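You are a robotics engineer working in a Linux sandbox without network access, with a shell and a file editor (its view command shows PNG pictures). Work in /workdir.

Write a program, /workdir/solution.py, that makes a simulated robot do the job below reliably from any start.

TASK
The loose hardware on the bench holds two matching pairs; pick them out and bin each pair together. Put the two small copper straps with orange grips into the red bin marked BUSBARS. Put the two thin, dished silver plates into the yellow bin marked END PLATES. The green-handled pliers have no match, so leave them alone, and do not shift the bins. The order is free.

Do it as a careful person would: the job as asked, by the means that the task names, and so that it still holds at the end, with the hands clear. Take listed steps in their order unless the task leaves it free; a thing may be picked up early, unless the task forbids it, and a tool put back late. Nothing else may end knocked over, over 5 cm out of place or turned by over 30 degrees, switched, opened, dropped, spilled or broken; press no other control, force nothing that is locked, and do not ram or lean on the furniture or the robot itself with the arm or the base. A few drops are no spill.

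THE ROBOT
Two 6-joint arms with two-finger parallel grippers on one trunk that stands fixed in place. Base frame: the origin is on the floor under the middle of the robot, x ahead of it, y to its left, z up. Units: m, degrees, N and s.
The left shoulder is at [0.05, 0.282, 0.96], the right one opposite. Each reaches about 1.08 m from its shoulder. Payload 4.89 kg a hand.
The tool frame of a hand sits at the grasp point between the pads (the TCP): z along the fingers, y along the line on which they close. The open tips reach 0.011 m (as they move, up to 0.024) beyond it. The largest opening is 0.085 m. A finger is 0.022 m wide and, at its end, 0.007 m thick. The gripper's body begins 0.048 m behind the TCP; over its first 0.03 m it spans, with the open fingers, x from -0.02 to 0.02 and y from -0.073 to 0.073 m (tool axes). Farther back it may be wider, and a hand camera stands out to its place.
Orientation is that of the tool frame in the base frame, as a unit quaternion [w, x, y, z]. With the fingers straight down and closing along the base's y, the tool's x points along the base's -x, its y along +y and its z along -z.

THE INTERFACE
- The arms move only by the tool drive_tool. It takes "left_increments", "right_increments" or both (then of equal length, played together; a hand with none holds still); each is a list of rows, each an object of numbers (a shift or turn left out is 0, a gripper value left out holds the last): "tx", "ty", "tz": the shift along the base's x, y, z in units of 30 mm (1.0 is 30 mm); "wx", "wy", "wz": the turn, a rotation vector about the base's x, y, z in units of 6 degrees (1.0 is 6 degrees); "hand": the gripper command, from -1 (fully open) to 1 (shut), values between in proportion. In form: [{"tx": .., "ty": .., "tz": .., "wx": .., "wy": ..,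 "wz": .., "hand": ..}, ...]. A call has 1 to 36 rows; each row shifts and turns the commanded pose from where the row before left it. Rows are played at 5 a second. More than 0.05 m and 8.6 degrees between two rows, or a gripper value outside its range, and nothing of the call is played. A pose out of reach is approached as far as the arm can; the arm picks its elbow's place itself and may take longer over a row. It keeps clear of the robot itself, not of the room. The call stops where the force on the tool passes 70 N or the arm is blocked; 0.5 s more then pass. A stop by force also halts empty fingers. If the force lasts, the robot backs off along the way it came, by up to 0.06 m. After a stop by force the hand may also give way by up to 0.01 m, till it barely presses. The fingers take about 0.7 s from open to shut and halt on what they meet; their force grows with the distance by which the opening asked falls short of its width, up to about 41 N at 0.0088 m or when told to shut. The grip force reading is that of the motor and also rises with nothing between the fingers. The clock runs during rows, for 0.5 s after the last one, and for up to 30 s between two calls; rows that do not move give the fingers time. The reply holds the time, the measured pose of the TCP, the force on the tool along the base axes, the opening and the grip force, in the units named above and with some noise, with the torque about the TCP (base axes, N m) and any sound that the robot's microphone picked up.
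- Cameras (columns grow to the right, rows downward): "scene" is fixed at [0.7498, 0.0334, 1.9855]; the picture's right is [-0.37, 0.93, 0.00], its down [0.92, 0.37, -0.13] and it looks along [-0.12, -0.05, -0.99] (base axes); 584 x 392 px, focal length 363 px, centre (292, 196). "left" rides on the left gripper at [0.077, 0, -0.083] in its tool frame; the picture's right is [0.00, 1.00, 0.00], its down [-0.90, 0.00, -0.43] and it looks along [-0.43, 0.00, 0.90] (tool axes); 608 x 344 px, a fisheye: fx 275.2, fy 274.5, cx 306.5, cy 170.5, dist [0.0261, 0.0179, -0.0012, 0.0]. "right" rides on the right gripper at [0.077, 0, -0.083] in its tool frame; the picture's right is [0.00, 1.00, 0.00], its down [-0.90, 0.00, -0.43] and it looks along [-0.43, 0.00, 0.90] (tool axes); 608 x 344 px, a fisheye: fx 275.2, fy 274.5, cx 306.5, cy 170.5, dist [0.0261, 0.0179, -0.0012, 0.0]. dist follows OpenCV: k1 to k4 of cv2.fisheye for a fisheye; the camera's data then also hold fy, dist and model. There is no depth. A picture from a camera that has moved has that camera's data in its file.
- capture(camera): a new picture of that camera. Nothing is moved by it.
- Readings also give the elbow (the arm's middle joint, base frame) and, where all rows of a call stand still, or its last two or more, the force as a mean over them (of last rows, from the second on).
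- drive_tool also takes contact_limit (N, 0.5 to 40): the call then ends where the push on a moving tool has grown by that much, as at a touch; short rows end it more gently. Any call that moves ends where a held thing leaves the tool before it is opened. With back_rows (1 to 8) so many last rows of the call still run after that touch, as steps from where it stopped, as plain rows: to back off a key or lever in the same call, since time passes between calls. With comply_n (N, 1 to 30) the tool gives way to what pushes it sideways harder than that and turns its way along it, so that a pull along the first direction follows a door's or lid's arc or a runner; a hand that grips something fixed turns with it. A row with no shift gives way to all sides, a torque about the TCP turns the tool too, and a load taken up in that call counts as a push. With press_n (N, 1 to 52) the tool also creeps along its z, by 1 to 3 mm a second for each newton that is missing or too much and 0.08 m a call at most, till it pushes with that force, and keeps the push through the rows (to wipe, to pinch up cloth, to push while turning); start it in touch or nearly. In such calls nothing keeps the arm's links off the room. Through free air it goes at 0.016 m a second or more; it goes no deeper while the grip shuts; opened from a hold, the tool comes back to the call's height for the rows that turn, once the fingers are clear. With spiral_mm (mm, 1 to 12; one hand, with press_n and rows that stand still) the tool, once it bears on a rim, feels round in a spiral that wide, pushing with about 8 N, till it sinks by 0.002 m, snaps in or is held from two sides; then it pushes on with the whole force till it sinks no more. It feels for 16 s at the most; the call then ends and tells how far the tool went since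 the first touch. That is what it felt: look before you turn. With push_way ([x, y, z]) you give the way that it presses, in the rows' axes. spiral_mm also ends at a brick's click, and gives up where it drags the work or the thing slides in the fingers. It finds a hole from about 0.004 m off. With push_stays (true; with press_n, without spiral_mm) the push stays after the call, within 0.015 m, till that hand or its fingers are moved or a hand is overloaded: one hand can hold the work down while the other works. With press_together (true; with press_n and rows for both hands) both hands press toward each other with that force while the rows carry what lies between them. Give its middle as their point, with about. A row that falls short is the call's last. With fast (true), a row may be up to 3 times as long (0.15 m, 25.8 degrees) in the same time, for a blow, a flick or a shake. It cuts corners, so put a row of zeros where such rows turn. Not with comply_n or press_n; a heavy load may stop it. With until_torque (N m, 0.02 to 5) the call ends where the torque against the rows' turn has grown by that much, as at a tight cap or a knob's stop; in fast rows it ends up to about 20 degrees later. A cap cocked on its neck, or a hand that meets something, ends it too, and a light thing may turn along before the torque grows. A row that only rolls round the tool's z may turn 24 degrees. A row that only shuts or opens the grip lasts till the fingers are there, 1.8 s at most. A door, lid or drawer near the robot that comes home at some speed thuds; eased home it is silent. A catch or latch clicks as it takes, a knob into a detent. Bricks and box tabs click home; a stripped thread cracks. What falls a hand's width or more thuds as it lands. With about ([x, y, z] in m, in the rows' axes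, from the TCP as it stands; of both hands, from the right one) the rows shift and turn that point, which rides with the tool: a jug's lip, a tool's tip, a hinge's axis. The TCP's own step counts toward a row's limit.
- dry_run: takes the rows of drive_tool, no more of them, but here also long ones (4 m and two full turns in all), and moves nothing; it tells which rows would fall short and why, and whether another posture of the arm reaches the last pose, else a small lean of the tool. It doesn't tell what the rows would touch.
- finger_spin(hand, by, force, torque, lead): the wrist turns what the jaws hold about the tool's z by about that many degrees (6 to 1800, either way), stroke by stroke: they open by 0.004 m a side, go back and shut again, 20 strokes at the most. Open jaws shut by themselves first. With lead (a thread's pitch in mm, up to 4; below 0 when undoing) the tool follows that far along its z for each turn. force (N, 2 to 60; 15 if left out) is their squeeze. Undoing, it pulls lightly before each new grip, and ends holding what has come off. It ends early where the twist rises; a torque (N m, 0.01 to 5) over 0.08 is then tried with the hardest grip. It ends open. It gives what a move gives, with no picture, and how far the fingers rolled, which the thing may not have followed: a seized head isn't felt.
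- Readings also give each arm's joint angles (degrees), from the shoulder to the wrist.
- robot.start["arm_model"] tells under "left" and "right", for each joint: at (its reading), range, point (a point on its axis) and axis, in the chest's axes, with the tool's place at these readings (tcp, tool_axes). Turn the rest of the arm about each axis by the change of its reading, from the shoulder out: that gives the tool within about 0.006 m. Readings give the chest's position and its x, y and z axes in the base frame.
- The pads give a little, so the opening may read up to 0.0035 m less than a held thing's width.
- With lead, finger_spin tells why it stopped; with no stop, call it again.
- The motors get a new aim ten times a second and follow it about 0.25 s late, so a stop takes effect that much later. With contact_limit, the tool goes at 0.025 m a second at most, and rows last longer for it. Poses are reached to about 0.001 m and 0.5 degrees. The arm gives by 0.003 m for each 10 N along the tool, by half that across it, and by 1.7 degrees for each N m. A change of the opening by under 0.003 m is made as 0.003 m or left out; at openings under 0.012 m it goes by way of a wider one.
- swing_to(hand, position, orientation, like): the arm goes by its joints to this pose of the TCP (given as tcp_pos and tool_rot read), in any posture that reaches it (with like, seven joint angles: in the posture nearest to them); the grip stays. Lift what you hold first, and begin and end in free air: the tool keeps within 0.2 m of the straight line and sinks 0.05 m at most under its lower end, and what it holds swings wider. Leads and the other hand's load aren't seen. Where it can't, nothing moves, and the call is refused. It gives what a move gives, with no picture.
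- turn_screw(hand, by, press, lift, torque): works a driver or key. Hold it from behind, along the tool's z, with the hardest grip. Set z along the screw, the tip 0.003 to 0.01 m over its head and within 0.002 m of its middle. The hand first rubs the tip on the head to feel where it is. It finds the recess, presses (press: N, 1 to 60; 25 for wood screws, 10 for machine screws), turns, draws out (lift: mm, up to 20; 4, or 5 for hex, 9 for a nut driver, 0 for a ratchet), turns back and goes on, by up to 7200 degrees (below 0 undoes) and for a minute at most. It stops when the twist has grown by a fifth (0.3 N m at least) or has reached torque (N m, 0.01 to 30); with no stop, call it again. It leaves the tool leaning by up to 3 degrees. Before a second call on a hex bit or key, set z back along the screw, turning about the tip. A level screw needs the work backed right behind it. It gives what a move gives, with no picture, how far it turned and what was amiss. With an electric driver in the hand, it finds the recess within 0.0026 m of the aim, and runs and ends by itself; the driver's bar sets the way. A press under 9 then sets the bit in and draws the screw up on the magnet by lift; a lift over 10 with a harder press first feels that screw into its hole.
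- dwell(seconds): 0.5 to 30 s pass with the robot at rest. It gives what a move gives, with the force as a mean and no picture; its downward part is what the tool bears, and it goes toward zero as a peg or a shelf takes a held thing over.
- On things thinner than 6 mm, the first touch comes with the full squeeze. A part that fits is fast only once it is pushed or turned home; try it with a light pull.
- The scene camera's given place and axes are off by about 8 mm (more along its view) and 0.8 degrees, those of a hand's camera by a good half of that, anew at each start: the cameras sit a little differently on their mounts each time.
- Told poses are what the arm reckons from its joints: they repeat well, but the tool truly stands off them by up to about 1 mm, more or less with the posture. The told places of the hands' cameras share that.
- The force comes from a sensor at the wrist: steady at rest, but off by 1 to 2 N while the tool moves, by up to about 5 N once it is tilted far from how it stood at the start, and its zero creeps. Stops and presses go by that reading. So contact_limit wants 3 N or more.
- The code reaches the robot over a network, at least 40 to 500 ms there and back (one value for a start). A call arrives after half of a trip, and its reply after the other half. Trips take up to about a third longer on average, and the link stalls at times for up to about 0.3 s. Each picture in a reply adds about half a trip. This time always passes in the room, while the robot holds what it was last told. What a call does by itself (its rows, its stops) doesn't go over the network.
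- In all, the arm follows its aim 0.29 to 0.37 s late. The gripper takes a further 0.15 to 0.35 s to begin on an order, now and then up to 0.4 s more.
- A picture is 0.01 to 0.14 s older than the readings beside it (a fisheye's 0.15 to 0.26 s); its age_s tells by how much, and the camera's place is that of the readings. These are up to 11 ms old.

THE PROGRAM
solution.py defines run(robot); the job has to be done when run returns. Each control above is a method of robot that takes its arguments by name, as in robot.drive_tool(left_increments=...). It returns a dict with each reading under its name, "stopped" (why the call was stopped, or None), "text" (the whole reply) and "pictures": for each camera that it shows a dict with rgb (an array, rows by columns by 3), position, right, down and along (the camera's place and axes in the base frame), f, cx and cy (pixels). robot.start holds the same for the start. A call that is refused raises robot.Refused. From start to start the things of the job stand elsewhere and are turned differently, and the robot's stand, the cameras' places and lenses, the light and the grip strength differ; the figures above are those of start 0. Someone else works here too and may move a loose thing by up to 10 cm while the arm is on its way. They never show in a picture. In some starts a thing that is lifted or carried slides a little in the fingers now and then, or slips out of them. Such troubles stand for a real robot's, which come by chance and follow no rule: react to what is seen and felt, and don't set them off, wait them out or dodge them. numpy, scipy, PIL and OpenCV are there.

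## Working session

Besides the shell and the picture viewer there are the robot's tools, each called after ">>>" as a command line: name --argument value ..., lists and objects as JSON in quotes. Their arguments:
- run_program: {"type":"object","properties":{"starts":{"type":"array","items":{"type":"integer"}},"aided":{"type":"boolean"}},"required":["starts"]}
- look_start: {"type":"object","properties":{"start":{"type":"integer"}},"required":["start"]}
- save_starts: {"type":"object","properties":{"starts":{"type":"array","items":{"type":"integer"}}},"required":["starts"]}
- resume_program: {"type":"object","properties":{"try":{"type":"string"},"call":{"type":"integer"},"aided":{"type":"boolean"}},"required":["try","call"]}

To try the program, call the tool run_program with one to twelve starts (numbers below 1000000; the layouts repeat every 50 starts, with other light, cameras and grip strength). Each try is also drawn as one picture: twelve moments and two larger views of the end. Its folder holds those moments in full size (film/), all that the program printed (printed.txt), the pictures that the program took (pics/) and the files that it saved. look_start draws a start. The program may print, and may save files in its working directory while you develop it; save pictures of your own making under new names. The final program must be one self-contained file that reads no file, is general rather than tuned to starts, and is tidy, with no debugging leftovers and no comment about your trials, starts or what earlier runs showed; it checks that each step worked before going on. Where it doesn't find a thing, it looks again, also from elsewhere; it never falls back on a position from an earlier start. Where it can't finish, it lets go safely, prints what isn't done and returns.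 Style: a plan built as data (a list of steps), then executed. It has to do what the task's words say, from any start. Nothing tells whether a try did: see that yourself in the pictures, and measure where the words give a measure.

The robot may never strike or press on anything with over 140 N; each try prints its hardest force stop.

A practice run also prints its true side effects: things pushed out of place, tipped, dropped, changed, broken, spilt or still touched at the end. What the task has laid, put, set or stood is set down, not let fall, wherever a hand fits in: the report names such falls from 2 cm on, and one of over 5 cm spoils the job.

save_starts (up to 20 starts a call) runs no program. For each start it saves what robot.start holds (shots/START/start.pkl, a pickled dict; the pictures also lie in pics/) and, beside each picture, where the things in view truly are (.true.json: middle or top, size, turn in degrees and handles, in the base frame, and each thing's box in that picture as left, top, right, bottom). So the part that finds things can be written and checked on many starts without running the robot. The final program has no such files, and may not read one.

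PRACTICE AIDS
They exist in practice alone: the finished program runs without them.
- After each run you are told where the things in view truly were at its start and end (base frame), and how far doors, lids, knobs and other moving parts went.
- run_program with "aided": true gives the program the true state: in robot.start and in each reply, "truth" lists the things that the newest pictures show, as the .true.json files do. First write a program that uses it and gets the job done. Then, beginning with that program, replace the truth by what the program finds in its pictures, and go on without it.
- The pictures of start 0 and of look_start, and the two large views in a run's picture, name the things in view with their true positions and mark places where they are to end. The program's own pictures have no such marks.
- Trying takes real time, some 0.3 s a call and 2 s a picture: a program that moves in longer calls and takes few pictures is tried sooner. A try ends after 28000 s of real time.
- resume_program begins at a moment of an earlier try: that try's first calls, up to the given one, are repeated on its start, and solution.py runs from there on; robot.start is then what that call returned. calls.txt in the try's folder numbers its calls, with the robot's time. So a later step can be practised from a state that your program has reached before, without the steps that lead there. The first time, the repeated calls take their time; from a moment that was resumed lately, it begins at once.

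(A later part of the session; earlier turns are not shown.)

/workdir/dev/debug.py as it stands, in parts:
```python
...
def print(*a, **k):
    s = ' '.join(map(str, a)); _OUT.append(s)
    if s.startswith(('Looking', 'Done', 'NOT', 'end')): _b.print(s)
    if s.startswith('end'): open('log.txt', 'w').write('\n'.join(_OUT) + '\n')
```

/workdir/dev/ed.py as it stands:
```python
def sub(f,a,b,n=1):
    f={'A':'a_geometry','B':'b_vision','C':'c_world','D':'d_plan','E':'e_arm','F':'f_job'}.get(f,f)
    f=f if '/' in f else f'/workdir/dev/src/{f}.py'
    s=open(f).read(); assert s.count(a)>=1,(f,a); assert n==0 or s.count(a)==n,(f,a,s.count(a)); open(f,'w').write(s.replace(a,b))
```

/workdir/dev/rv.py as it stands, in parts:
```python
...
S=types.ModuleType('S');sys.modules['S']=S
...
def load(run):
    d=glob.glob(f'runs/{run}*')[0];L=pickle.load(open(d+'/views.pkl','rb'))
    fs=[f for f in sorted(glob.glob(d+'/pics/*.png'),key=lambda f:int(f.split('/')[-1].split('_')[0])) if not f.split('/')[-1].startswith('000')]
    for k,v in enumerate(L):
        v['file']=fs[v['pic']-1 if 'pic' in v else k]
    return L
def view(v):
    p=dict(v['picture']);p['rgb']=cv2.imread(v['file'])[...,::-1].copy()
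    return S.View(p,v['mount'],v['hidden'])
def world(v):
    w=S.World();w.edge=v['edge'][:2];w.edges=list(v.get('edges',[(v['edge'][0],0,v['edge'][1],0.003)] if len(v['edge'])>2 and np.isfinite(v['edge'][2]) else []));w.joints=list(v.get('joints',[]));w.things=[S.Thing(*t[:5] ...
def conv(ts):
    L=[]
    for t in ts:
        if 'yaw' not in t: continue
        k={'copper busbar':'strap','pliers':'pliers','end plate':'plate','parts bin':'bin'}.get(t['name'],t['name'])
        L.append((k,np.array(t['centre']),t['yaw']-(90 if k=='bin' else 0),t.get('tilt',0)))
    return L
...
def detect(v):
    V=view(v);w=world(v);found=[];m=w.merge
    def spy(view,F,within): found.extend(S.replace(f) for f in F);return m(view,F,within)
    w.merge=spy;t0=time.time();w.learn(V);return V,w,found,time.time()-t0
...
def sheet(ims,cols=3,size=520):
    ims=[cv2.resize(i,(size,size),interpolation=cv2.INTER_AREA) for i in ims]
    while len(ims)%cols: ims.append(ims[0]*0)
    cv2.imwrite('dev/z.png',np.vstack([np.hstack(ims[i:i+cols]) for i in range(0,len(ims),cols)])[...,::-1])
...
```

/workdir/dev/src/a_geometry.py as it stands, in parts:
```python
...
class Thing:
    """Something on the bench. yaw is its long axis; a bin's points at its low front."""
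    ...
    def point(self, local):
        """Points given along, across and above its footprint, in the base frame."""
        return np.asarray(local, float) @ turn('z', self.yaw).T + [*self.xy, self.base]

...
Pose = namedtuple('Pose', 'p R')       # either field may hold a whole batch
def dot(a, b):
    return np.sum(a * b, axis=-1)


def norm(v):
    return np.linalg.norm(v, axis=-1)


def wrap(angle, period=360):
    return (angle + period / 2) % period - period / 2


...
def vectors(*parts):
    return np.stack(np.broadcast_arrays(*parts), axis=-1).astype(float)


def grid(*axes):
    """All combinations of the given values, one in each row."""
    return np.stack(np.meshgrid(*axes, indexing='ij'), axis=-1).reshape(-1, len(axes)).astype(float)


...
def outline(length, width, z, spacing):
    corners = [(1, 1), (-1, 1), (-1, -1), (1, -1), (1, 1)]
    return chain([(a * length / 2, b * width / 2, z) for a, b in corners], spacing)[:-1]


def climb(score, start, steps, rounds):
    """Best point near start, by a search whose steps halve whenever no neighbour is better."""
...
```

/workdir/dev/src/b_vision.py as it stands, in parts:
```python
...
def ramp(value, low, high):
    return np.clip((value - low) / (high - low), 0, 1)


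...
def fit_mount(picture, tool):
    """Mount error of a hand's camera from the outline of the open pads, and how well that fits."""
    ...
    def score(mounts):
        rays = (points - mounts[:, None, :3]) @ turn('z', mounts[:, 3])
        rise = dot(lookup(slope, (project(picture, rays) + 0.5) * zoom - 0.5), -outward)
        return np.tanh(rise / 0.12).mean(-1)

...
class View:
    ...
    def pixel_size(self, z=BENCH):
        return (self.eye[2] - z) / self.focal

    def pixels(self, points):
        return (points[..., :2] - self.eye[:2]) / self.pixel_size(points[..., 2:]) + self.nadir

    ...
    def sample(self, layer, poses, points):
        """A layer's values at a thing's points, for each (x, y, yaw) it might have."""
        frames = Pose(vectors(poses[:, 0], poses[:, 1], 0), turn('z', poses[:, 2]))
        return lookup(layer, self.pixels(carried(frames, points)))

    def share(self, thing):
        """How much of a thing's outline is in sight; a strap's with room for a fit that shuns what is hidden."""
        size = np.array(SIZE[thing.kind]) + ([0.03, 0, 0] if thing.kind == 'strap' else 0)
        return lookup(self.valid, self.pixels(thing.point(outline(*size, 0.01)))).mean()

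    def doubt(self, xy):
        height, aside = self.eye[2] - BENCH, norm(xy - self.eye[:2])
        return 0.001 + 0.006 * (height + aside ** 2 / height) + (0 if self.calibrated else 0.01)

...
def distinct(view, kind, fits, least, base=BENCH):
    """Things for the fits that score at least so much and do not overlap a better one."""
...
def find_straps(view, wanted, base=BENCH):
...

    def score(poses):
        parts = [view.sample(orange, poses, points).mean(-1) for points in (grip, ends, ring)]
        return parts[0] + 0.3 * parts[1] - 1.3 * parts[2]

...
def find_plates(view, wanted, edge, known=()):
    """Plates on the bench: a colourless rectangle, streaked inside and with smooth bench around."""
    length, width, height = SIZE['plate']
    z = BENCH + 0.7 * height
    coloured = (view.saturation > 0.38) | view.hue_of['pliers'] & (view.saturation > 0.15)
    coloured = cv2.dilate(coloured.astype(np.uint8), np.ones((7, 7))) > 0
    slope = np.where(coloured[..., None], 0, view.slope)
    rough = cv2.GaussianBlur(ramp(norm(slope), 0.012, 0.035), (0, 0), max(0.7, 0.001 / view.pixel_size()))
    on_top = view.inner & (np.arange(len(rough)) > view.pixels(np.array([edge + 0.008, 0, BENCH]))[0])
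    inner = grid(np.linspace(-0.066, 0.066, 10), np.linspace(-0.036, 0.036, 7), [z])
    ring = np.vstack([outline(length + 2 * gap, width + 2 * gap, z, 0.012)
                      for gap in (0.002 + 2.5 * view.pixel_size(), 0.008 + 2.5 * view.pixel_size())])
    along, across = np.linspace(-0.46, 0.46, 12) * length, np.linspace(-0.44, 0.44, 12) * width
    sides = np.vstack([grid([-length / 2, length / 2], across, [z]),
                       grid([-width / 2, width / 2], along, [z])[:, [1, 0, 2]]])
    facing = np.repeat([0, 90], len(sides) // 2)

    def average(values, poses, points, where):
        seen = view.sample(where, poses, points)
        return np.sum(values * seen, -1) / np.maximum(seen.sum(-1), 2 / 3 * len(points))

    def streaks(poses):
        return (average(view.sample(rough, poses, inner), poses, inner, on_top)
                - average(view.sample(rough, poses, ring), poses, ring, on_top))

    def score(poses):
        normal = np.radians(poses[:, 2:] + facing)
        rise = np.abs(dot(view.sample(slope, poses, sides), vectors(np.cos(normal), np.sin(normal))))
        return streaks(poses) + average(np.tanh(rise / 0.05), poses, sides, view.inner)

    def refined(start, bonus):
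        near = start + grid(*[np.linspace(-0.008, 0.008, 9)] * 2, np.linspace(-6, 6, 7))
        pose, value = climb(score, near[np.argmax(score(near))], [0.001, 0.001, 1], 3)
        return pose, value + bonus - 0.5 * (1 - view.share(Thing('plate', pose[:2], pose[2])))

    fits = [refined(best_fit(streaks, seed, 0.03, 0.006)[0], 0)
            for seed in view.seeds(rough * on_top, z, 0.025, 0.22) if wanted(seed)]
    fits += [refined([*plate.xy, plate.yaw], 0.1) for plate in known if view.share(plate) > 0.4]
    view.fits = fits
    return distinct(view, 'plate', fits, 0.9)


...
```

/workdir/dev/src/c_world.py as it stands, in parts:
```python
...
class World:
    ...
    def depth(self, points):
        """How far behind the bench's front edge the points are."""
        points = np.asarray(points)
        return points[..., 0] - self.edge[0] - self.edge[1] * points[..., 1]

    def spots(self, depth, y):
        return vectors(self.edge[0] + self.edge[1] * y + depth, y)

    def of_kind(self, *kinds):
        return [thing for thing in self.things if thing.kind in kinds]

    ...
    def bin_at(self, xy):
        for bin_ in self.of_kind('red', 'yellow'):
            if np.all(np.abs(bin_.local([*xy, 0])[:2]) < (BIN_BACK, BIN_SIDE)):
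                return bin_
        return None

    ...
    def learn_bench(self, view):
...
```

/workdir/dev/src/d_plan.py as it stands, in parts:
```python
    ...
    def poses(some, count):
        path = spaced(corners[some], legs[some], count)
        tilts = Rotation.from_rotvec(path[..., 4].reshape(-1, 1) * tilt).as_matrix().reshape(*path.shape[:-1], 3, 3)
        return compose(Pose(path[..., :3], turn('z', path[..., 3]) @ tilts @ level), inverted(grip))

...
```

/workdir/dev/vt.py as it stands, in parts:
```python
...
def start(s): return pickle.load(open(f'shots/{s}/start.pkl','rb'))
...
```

```bash
cd /workdir && cat > dev/ev.py <<'EOF'
"""plate detector over saved views: python dev/ev.py 'glob' [step]"""
import sys; sys.path.insert(0,'dev')
from rv import *
def job(a):
    name,k,v=a;V=view(v);w=world(v)
    if not w.edges: w.learn_bench(V)
    def in_lane(xy): return -0.02<w.depth(xy)<S.LANE+0.1 and abs(xy[1])<0.85 and w.bin_at(xy) is None
    t0=time.time()
    F=S.find_plates(V,in_lane,w.spots(0,V.eye[1])[0],[p for p in w.of_kind('plate') if in_lane(p.xy)]);dt=time.time()-t0
    T=[S.Thing('plate',t[1][:2],t[2]) for t in conv(v['truth']) if t[0]=='plate' and abs(t[1][2]-0.863)<0.003 and t[3]%180<4]
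    R=[];h=V.eye[2]-S.BENCH
    def sc(f): return max([x[1] for x in V.fits if S.norm(x[0][:2]-f.xy)<0.004],default=0)
    for t in T:
        f=min(F,key=lambda f:S.norm(f.xy-t.xy),default=None);sh=V.share(t)
        best=max([x[1] for x in V.fits if S.norm(x[0][:2]-t.xy)<0.03],default=0)
        if f is not None and S.norm(f.xy-t.xy)<0.07:
            F.remove(f);R.append(('hit',name,k,v['cam'],v['stage'],h,sh,S.norm(f.xy-t.xy),abs(S.wrap(f.yaw-t.yaw,180)),f.doubt,sc(f)))
        elif sh>0.75: R.append(('miss',name,k,v['cam'],v['stage'],h,sh,0,0,V.doubt(t.xy),best))
    if v['truth']:
      for f in F: R.append(('false',name,k,v['cam'],v['stage'],h,V.share(f),f.xy[0],f.xy[1],f.doubt,sc(f)))
    return R,dt
if __name__=='__main__':
    A=[]
    for d in sorted(set(sum([glob.glob('runs/'+g) for g in sys.argv[1].split()],[]))):
        n=d.split('/')[1]
        if n=='028_start4': continue
        A+=[(n,k,v) for k,v in enumerate(load(n)) if v['truth']]
    A=A[::int(sys.argv[2]) if len(sys.argv)>2 else 1]
    from multiprocessing import Pool
    with Pool(2) as P: out=P.map(job,A,8)
    R=sum([o[0] for o in out],[]);pickle.dump(R,open('dev/ev.pkl','wb'))
    print('views',len(A),'time %.2f'%np.mean([o[1] for o in out]))
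    fmt=lambda r:'%s %s %d %s %s h%.2f sh%.2f %.3f %.2f d%.4f sc%.2f'%r
    for cam in ('scene','hand'):
        Q=[r for r in R if (r[3]=='scene')==(cam=='scene')];H=[r for r in Q if r[0]=='hit']
        good=[r for r in H if r[9]<0.0055]
        print(cam,'hits',len(H),'miss',sum(r[0]=='miss' for r in Q),'false',sum(r[0]=='false' for r in Q),'score pct',np.percentile([r[10] for r in H],[2,10,50]),'false max',max([r[10] for r in Q if r[0]=='false'],default=0))
        if good: print('  trusted',len(good),'err mm pct',np.percentile([r[7]*1000 for r in good],[50,90,97,100]),'deg',np.percentile([r[8] for r in good],[50,90,97,100]))
    n=int(sys.argv[3]) if len(sys.argv)>3 else 12
    for r in [r for r in R if r[0]=='miss'][:n]: print(fmt(r))
    for r in sorted([r for r in R if r[0]=='false'],key=lambda r:-r[10])[:n]: print(fmt(r))
    for r in sorted([r for r in R if r[0]=='hit' and r[3]!='scene'],key=lambda r:-r[7]/(r[9]+0.001))[:n]: print(fmt(r))
EOF
export OMP_NUM_THREADS=1; time python dev/ev.py '02[789]*' 1 14
```

```text
views 765 time 0.25
scene hits 59 miss 0 false 30 score pct [1.165 1.473 1.691] false max 1.1387721916122875
hand hits 501 miss 9 false 2 score pct [0.934 0.998 1.234] false max 0.9503889718071414
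  trusted 452 err mm pct [ 2.86   7.859  9.234 18.582] deg [0.395 1.37  2.457 3.857]
miss 027_start3 17 right inspect h0.30 sh0.83 0.000 0.00 d0.0047 sc0.79
miss 027_start3 41 left pinch h0.12 sh1.00 0.000 0.00 d0.0037 sc0.89
miss 027_start3 44 left inspect h0.12 sh1.00 0.000 0.00 d0.0034 sc0.87
miss 028_start5 15 left inspect h0.29 sh1.00 0.000 0.00 d0.0044 sc0.84
miss 029_start10 16 left inspect h0.34 sh0.77 0.000 0.00 d0.0065 sc0.67
miss 029_start11 1 left inspect h0.42 sh1.00 0.000 0.00 d0.0079 sc0.62
miss 029_start11 30 left check h0.26 sh0.98 0.000 0.00 d0.0046 sc0.78
miss 029_start13 54 left pinch h0.13 sh1.00 0.000 0.00 d0.0038 sc0.86
miss 029_start13 57 left inspect h0.13 sh1.00 0.000 0.00 d0.0038 sc0.84
false 029_start12 19 scene survey h1.11 sh1.00 0.830 0.80 d0.0219 sc1.14
false 029_start10 0 scene survey h1.11 sh1.00 0.905 0.74 d0.0204 sc1.13
false 029_start10 48 scene survey h1.11 sh1.00 0.905 0.74 d0.0204 sc1.12
false 029_start13 17 scene survey h1.07 sh1.00 0.873 0.70 d0.0205 sc1.11
false 029_start13 34 scene survey h1.07 sh1.00 0.873 0.70 d0.0205 sc1.11
false 029_start13 0 scene survey h1.07 sh1.00 0.873 0.70 d0.0205 sc1.10
false 029_start13 59 scene survey h1.07 sh1.00 0.873 0.70 d0.0205 sc1.10
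false 029_start13 71 scene survey h1.07 sh1.00 0.873 0.70 d0.0205 sc1.09
false 029_start11 0 scene survey h1.16 sh1.00 0.863 0.75 d0.0213 sc1.07
false 029_start11 54 scene survey h1.16 sh1.00 0.863 0.75 d0.0213 sc1.07
false 029_start12 19 scene survey h1.11 sh1.00 0.811 0.68 d0.0208 sc1.06
false 029_start12 62 scene survey h1.11 sh1.00 0.811 0.68 d0.0208 sc1.06
false 029_start12 0 scene survey h1.11 sh1.00 0.811 0.68 d0.0208 sc1.06
false 029_start12 49 scene survey h1.11 sh1.00 0.813 0.68 d0.0209 sc1.06
hit 028_start5 7 left pick h0.22 sh0.65 0.019 0.62 d0.0044 sc0.98
hit 029_start14 26 right slide h0.11 sh0.67 0.011 0.46 d0.0030 sc1.20
hit 027_start2 2 right inspect h0.21 sh1.00 0.010 2.75 d0.0028 sc1.08
hit 028_start7 36 right lay h0.39 sh0.77 0.016 0.38 d0.0050 sc1.08
hit 028_start9 27 right slide h0.13 sh0.69 0.010 1.12 d0.0029 sc1.29
hit 029_start14 35 right slide h0.11 sh0.67 0.010 0.74 d0.0030 sc1.28
hit 028_start9 29 right slide h0.11 sh0.65 0.010 1.29 d0.0030 sc1.18
hit 027_start0 46 right pinch h0.12 sh0.98 0.012 2.00 d0.0041 sc1.10
hit 029_start13 11 left pick h0.22 sh0.79 0.010 0.38 d0.0034 sc0.90
hit 028_start9 30 right slide h0.11 sh0.67 0.009 1.32 d0.0030 sc1.07
hit 027_start3 19 right slide h0.24 sh1.00 0.008 0.00 d0.0025 sc1.13
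hit 029_start14 27 right slide h0.11 sh0.67 0.010 0.33 d0.0032 sc1.02
hit 028_start9 28 right slide h0.11 sh0.65 0.009 0.26 d0.0031 sc1.26
hit 027_start3 23 right slide h0.12 sh0.65 0.009 0.95 d0.0030 sc1.12
real	2m42.546s
user	5m8.540s
sys	0m6.882s
```

```bash
cd /workdir && cat > dev/crop.py <<'EOF'
"""python dev/crop.py run:k ... : crops about the true plates"""
import sys; sys.path.insert(0,'dev')
from rv import *
ims=[];cache={}
for a in sys.argv[1:]:
    n,k=a.split(':');L=cache.setdefault(n,None) or load(n);cache[n]=L;v=L[int(k)]
    V,w,found,dt=detect(v)
    T=[S.Thing('plate',t[1][:2],t[2]) for t in conv(v['truth']) if t[0]=='plate' and not w.bin_at(t[1][:2])]
    t=max(T,key=lambda t:V.share(t)-S.norm(t.xy-V.eye[:2]))
    c=V.pixels(t.point([0,0,0]));r=0.115/V.pixel_size();sc=200/r
    im=np.clip(V.rgb*200*(0.4+0.6*V.valid[...,None]),0,255).astype(np.uint8)
    M=np.array([[sc,0,200-sc*c[0]],[0,sc,200-sc*c[1]]]);im=cv2.warpAffine(im,M,(400,400),flags=cv2.INTER_CUBIC)
    for th,col in [(t,(0,200,0))]+[(f,(255,0,0)) for f in found if f.kind=='plate']:
        for p in V.pixels(th.point(S.outline(0.148,0.088,0.004,1))): cv2.circle(im,tuple(np.rint(M@[*p,1]).astype(int)),2,col,-1)
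    cv2.putText(im,a,(5,18),0,0.55,(0,255,255),2);ims.append(im)
sheet(ims,4,400)
EOF
export OMP_NUM_THREADS=1; python dev/crop.py 027_start3:17 028_start5:15 029_start11:1 029_start11:30 029_start13:54 028_start5:7 029_start14:26 027_start2:2 028_start9:27 029_start13:11 027_start3:19 027_start3:23
```

```text
(no output)
```

View /workdir/dev/z.png

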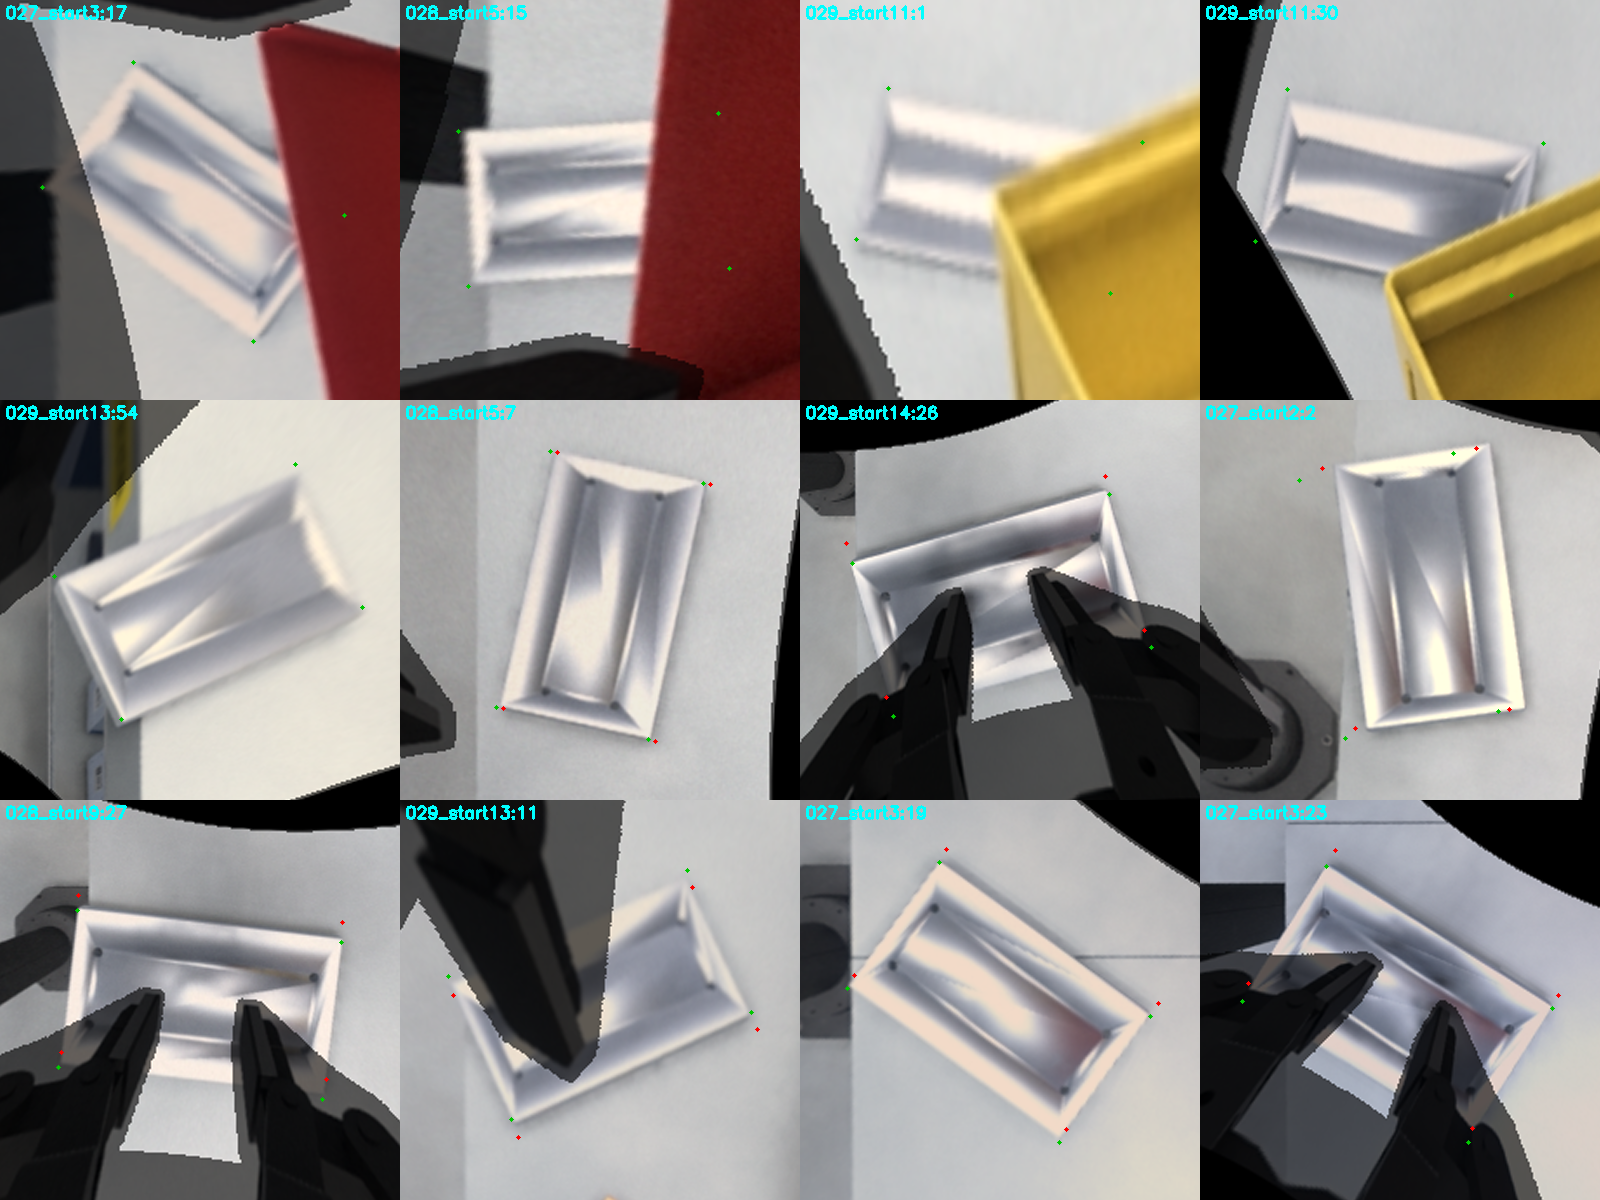

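```bash
cd /workdir && PYTHONPATH=dev python - <<'EOF'
from ed import sub
sub('B','''    facing = np.repeat([0, 90], len(sides) // 2)
''','''    inward = np.repeat([0, 180, 90, 270], len(along))
''')
sub('B','''    on_top = view.inner &''','''    unlike_bench = np.maximum(rough, ramp(view.rgb.mean(2), 0.6, 0.4) * ~coloured)
    on_top = view.inner &''')
sub('B',"average(view.sample(rough, poses, ring), poses, ring, on_top))","average(view.sample(unlike_bench, poses, ring), poses, ring, on_top))")
sub('B','''        normal = np.radians(poses[:, 2:] + facing)
        rise = np.abs(dot(view.sample(slope, poses, sides), vectors(np.cos(normal), np.sin(normal))))
        return streaks(poses) + average(np.tanh(rise / 0.05), poses, sides, view.inner)

    def refined(start, bonus):
        near = start + grid(*[np.linspace(-0.008, 0.008, 9)] * 2, np.linspace(-6, 6, 7))
        pose, value = climb(score, near[np.argmax(score(near))], [0.001, 0.001, 1], 3)
        return pose, value + bonus - 0.5 * (1 - view.share(Thing('plate', pose[:2], pose[2])))
''','''        normal = np.radians(poses[:, 2:] + inward)
        rise = dot(view.sample(slope, poses, sides), vectors(np.cos(normal), np.sin(normal)))
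        rims = average(np.tanh(np.maximum(rise, -darker * rise) / 0.05), poses, sides, view.inner)
        return weight * streaks(poses) + rims

    def refined(start, bonus):
        near = start + grid(*[np.linspace(-0.012, 0.012, 13)] * 2, np.linspace(-6, 6, 7))
        pose, _ = climb(score, near[np.argmax(score(near))], [0.001, 0.001, 1], 3)
        return pose, score(pose[None], 1, 1)[0] + bonus - 0.5 * (1 - view.share(Thing('plate', pose[:2], pose[2])))
''')
sub('B','''    def score(poses):
        normal''','''    def score(poses, weight=float(__import__('os').environ.get('W', 0.5)), darker=float(__import__('os').environ.get('K', 0.3))):
        normal''')
sub('B',"distinct(view, 'plate', fits, 0.9)","distinct(view, 'plate', fits, 0.75)")
EOF
export OMP_NUM_THREADS=1; for p in "1 0.3" "0.5 0.3" "0.5 0"; do set -- $p; echo W=$1 K=$2; W=$1 K=$2 python dev/ev.py '02[789]*' 3 3; done
```

```text
W=1 K=0.3
views 255 time 0.32
scene hits 18 miss 0 false 21 score pct [1.584 1.621 1.728] false max 0.9091358096786726
hand hits 182 miss 1 false 5 score pct [0.793 0.952 1.214] false max 0.8909275361865401
  trusted 154 err mm pct [ 1.944  6.579  9.2   17.25 ] deg [0.38  1.054 2.373 4.875]
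miss 029_start11 1 left inspect h0.42 sh1.00 0.000 0.00 d0.0079 sc0.62
false 029_start13 17 scene survey h1.07 sh1.00 0.875 0.70 d0.0206 sc0.91
false 029_start13 5 left inspect h0.47 sh1.00 0.892 0.60 d0.0043 sc0.89
false 028_start7 0 scene survey h1.07 sh0.83 0.915 -0.59 d0.0185 sc0.89
hit 027_start2 2 right inspect h0.21 sh1.00 0.017 2.25 d0.0028 sc1.45
hit 028_start5 29 right slide h0.10 sh0.69 0.011 0.12 d0.0028 sc1.00
hit 029_start13 11 left pick h0.22 sh0.79 0.011 0.50 d0.0032 sc1.01
W=0.5 K=0.3
views 255 time 0.30
scene hits 18 miss 0 false 20 score pct [1.576 1.616 1.727] false max 0.9091358096786726
hand hits 181 miss 1 false 3 score pct [0.784 0.919 1.179] false max 0.8909275361865401
  trusted 154 err mm pct [ 1.742  3.707  6.234 17.25 ] deg [0.268 0.822 1.074 3.863]
miss 029_start11 1 left inspect h0.42 sh1.00 0.000 0.00 d0.0079 sc0.63
false 029_start13 17 scene survey h1.07 sh1.00 0.875 0.70 d0.0206 sc0.91
false 029_start13 5 left inspect h0.47 sh1.00 0.892 0.60 d0.0043 sc0.89
false 029_start13 59 scene survey h1.07 sh1.00 0.875 0.70 d0.0206 sc0.89
hit 027_start2 2 right inspect h0.21 sh1.00 0.017 2.25 d0.0028 sc1.45
hit 029_start4 3 left inspect h0.21 sh0.33 0.022 0.25 d0.0098 sc0.76
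hit 028_start8 18 left inspect h0.34 sh0.62 0.013 0.38 d0.0067 sc0.93
W=0.5 K=0
views 255 time 0.33
scene hits 18 miss 0 false 14 score pct [1.576 1.616 1.727] false max 0.9091358096786726
hand hits 179 miss 1 false 2 score pct [0.785 0.918 1.179] false max 0.8220962104711408
  trusted 154 err mm pct [ 1.742  3.719  6.486 22.427] deg [0.283 0.841 1.62  3.613]
miss 029_start11 1 left inspect h0.42 sh1.00 0.000 0.00 d0.0079 sc0.55
false 029_start13 17 scene survey h1.07 sh1.00 0.875 0.70 d0.0206 sc0.91
false 029_start13 59 scene survey h1.07 sh1.00 0.875 0.70 d0.0206 sc0.89
false 028_start5 38 scene survey h1.10 sh0.92 0.873 0.73 d0.0212 sc0.86
hit 027_start2 2 right inspect h0.21 sh1.00 0.017 2.25 d0.0028 sc1.45
hit 029_start4 21 right pinch h0.12 sh1.00 0.022 2.38 d0.0042 sc1.00
hit 029_start4 3 left inspect h0.21 sh0.33 0.023 1.75 d0.0067 sc0.78
```

```bash
cd /workdir && PYTHONPATH=dev python - <<'EOF'
from ed import sub
sub('B',"weight=float(__import__('os').environ.get('W', 0.5)), darker=float(__import__('os').environ.get('K', 0.3))","weight=0.5, darker=0.3")
sub('B',"distinct(view, 'plate', fits, 0.75)","distinct(view, 'plate', fits, 0.9 if view.calibrated else 1.0)")
sub('B',"plate.yaw], 0.1)","plate.yaw], 0.2)")
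EOF
export OMP_NUM_THREADS=1; cat > dev/t10.py <<'EOF'
import sys; sys.path.insert(0,'dev')
from rv import *
for d in sorted(glob.glob('runs/'+sys.argv[1])):
    L=load(d.split('/')[1])
    for cam in ('left','right'):
        M=[(k,tuple(np.round(v['mount']*[1000,1000,1000,1],1))) for k,v in enumerate(L) if v['cam']==cam]
        U=[m for i,m in enumerate(M) if i==0 or m[1]!=M[i-1][1]]
        print(d[5:],cam,' '.join('%d:(%g,%g,%g,%g)'%(k,*m) for k,m in U))
EOF
python dev/t10.py '02[789]*'; grep -n "look" runs/027_start2/printed.txt | head -5 | cut -c1-300
```

```text
027_start0 left 4:(-4,3.4,-9,-0.1)
027_start0 right 1:(-2.1,2.4,-5.7,0.2) 31:(-0.8,1.6,-5.5,0.2)
027_start1 left 4:(-2.1,3.5,0.5,-0.2) 15:(-2.4,3,-0.2,-0.2) 19:(-1.9,3,0.4,-0) 39:(-2.2,3.4,0,-0.3) 40:(-2.2,3.8,0.1,-0.4)
027_start1 right 1:(2.4,-0.9,-0.5,0.4)
027_start2 left 1:(-4.7,0.5,-4.7,0.6) 9:(-4.4,0.6,-5.4,0.5)
027_start2 right 2:(2.6,-5.1,-4.4,-2.7) 13:(1,0.5,5.6,-0) 14:(2.6,-0.7,5.4,0.2) 15:(2.6,-0.6,5.5,0.1) 26:(2.5,-0.2,5.6,0) 41:(1.4,-1.4,5.5,0)
027_start3 left 5:(-1.2,1.1,8.5,0.2)
027_start3 right 1:(0.1,0.4,-4.1,-0.3)
028_start4 left 3:(-2.6,2.8,-4.9,0.1) 4:(-2.8,2.8,-4.6,0) 5:(-2.8,2.6,-4.4,0)
028_start4 right 1:(-5.1,-3.2,1.6,0.3) 57:(-3.9,-2.7,1.3,0.2)
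028_start5 left 1:(3.9,-0.2,-1.5,-0.4) 10:(4.1,-0.3,-1.7,-0.4) 16:(3.9,0.5,-2.5,-0.4)
028_start5 right 2:(3.9,-6.1,8.8,0) 23:(4.1,-6.4,8.9,0.2) 41:(4.1,-6.6,8.1,0)
028_start6 left 1:(2.3,-2.3,6.9,-0.4) 3:(2.3,-1.8,7.5,-0.7) 4:(2.6,-1.6,7.4,-0.7) 8:(2.3,-2,6.8,-0.7)
028_start6 right 2:(-0.6,-3.9,16.8,-0.1) 13:(0.8,-7,16.3,-0.1)
028_start7 left 1:(-2.2,-1.4,-4,-0.4) 15:(-1.5,-1.8,-3.5,-0.3) 20:(-1.9,-1.7,-3.5,-0.4)
028_start7 right 2:(5.3,6.1,-4.6,-0) 3:(5.4,5.5,-4.5,0.2) 6:(4.3,6.4,-4.5,0.1)
028_start8 left 1:(2.8,0.7,-6.2,-0.3)
028_start8 right 2:(-0.2,0.8,5.6,0.4)
028_start9 left 1:(0.6,3.4,-4.1,-0.1) 5:(0.3,2.9,-4.1,-0.4) 24:(0.5,3.1,-4.9,-0.4)
028_start9 right 2:(1.2,-0.7,-6.4,-0.2) 3:(-1,0.4,0.4,-0) 4:(-1,0.1,0.5,0)
029_start10 left 1:(-2.2,-0.1,-3.4,-0.2) 5:(-1.6,0.2,-3.6,0.2) 8:(-1.9,-0.4,-3.5,-0.4) 12:(-1.8,-0.4,-3.7,-0.2)
029_start10 right 2:(-3.8,-5.1,2.4,-0) 29:(-3.8,-5.2,1.5,-0.1) 30:(-3.7,-3.6,1.1,0.1) 31:(-3.9,-4.8,1.9,0) 38:(-4.1,-4.2,2.5,-0.2) 39:(-4.1,-4.1,2.5,-0.1)
029_start11 left 1:(-0.1,-5.2,9.8,0.5) 8:(-0.2,-5.9,9.5,-0) 10:(0,-5.7,9.4,0) 17:(-0.3,-5.6,9.4,0.2)
029_start11 right 4:(0.8,0.2,0.3,0) 31:(0.5,1.1,-0.5,0) 46:(0.6,1,0.4,0.2)
029_start12 left 1:(-1.1,-3.9,-3.5,-0.6) 3:(-1.4,-3.6,-3.6,-0.7) 50:(-1.2,-3.9,-4.1,-0.8)
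029_start12 right 2:(0.6,2.6,-3.9,-0.8) 21:(1.2,3.1,-2.9,-0.2) 34:(-1,2.4,-3,-0.2)
029_start13 left 1:(3.1,-0.6,3.6,-0.2) 7:(4.1,-2.3,2.9,0.4)
029_start13 right 2:(4.5,-1.5,-1.2,0) 3:(4.6,-2.7,-2.5,-0.2) 35:(5.4,-2.6,-2.7,0) 48:(4.6,-2.1,-2.6,-0) 58:(5.9,-2.6,-2,0)
029_start14 left 1:(3.6,-1.4,0,1.3) 3:(3.2,-2.2,0.5,0.5) 11:(3,-1.5,0.8,0.6)
029_start14 right 2:(-2.2,2,-2.7,-0.1) 5:(-2.2,1.1,-1.9,0.2) 28:(-1.9,1.8,-1.6,0.3) 32:(-1.7,1.1,-2,0.2)
029_start4 left 3:(-2.4,2.8,-5,0.1) 4:(-2.7,2.8,-4.5,0.1) 6:(-2.5,2.9,-4.2,0.3)
029_start4 right 1:(-5.1,-3.1,1.5,0.2)
2:    [7] look scene h1.09 e0.552/0.009 j-0.128 red(0.861,0.137,-82 e18,-14,180 d17.9) yellow(0.847,-0.132,78 e14,-10,-0 d18.2) strap(0.596,0.277,54 e15,-3,-3 d17.7) strap(0.664,-0.017,1 e14,-7,1 d17.7) plate(0.610,-0.133,99 e12,-7,-1 d17.9) plate(0.600,0.104,80 e13,-4,0 d17.6) cpu0.9
4:    [12] look left h0.48 e0.539/0.010 j-0.121 red(0.844,0.152,98 e1,1,0 d3.9) yellow(0.835,-0.123,78 e2,-1,0 d5.3) strap(0.652,-0.012,2 e2,-2,2 d4.8) plate(0.602,-0.132,101 e4,-6,1 d10.8) plate(0.589,0.107,80 e2,-1,0 d4.5) pliers(0.675,0.477,1 NOTRUTH d4.9) cpu1.3
6:    [21] look right h0.21 e0.549/-0.019 j-0.121 strap(0.589,0.280,59 e8,-0,2 d2.4) plate(0.596,0.104,83 e9,-4,3 d2.8) pliers(0.675,0.477,1 e4,5,1 d4.9) cpu0.3
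8:    [30] look left h0.24 e0.542/-0.002 j-0.121 strap(0.651,-0.010,0 e1,-0,0 d4.2) plate(0.599,-0.126,100 e1,0,-0 d2.5) plate(0.589,0.105,78 e2,-3,-2 d3.3) cpu0.5
11:    [35] look left h0.21 e0.542/-0.001 j-0.121 strap(0.582,0.281,59 e1,1,2 d2.5) cpu0.2
```

```bash
cd /workdir && export OMP_NUM_THREADS=1; cat > dev/t11.py <<'EOF'
import sys; sys.path.insert(0,'dev')
from rv import *
def job(d):
    L=load(d.split('/')[1]);out=[]
    for cam in ('left','right'):
        R=[]
        for k,v in enumerate(L[:40]):
            if v['cam']==cam and v['opening']>0.084:
                p=dict(v['picture']);p['rgb']=cv2.imread(v['file'])[...,::-1].copy()
                m,s=S.fit_mount(p,S.Pose(*v['tool']));R.append((s,m))
        if len(R)>2:
            b=max(R,key=lambda r:r[0]);out+=[(s,S.norm((m-b[1])[:3])*1000,abs(m[3]-b[1][3]),b[0]) for s,m in R]
    return out
from multiprocessing import Pool
with Pool(2) as P: R=np.array(sum(P.map(job,sorted(glob.glob('runs/02[789]*'))),[]))
for lo in np.arange(0.2,1,0.1):
    Q=R[(R[:,0]>=lo)&(R[:,0]<lo+0.1)]
    if len(Q): print('%.1f'%lo,len(Q),'mm',np.percentile(Q[:,1],[50,90,100]),'deg',np.percentile(Q[:,2],[50,90,100]))
print(np.percentile(R[:,3],[0,10,50]))
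EOF
python dev/t11.py
```

```text
0.4 7 mm [2.264 7.654 8.248] deg [0.35 0.96 1.35]
0.5 35 mm [ 1.579  4.12  19.908] deg [0.45 0.99 2.8 ]
0.6 77 mm [ 0.923  2.132 13.386] deg [0.25 0.8  2.45]
0.7 116 mm [0.856 1.704 2.895] deg [0.1   0.475 1.8  ]
0.8 89 mm [0.586 1.495 3.092] deg [0.05 0.2  0.35]
0.9 1 mm [0. 0. 0.] deg [0. 0. 0.]
[0.685 0.771 0.841]
```

```bash
cd /workdir && export OMP_NUM_THREADS=1; cat > dev/t12.py <<'EOF'
import sys; sys.path.insert(0,'dev')
from rv import *
from scipy.spatial.transform import Rotation
for d in sorted(glob.glob('runs/02[789]*')):
    s=int(d.split('start')[1]);st=pickle.load(open(f'shots/{s}/start.pkl','rb'));L=load(d.split('/')[1]);o=''
    for cam in ('left','right'):
        pose=S.Pose(np.array(st[cam+'_tcp_pos']),Rotation.from_quat(np.roll(st[cam+'_tool_rot'],-1)).as_matrix())
        m,sc=S.fit_mount(st['pictures'][cam],pose);b=[v['mount'] for v in L if v['cam']==cam][-1]
        o+=' %s %.2f err %.1f mm %.1f deg'%(cam,sc,S.norm((m-b)[:3])*1000,m[3]-b[3])
    print(s,o)
EOF
python dev/t12.py
```

```text
0  left 0.78 err 0.7 mm -0.2 deg right 0.81 err 1.1 mm 0.0 deg
1  left 0.80 err 0.5 mm 0.1 deg right 0.67 err 1.7 mm 0.5 deg
2  left 0.77 err 0.8 mm 0.1 deg right 0.80 err 1.5 mm 0.1 deg
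3  left 0.68 err 0.1 mm 0.2 deg right 0.64 err 2.0 mm -0.1 deg
4  left 0.88 err 0.7 mm 0.1 deg right 0.83 err 0.3 mm 0.2 deg
5  left 0.81 err 1.8 mm -0.1 deg right 0.74 err 2.9 mm -0.1 deg
6  left 0.78 err 1.3 mm 0.1 deg right 0.70 err 2.0 mm 0.3 deg
7  left 0.76 err 0.3 mm 0.0 deg right 0.79 err 1.6 mm 0.1 deg
8  left 0.87 err 0.6 mm -0.0 deg right 0.83 err 1.7 mm -0.1 deg
9  left 0.84 err 1.1 mm 0.1 deg right 0.82 err 1.0 mm 0.0 deg
10  left 0.83 err 0.8 mm 0.0 deg right 0.87 err 0.8 mm -0.2 deg
11  left 0.79 err 1.0 mm -0.1 deg right 0.74 err 1.3 mm -0.2 deg
12  left 0.77 err 0.9 mm 0.1 deg right 0.84 err 1.9 mm 0.0 deg
13  left 0.72 err 1.0 mm -0.2 deg right 0.80 err 1.4 mm 0.1 deg
14  left 0.78 err 0.8 mm -0.1 deg right 0.78 err 0.8 mm 0.5 deg
4  left 0.88 err 0.4 mm -0.1 deg right 0.83 err 1.5 mm 0.2 deg
```

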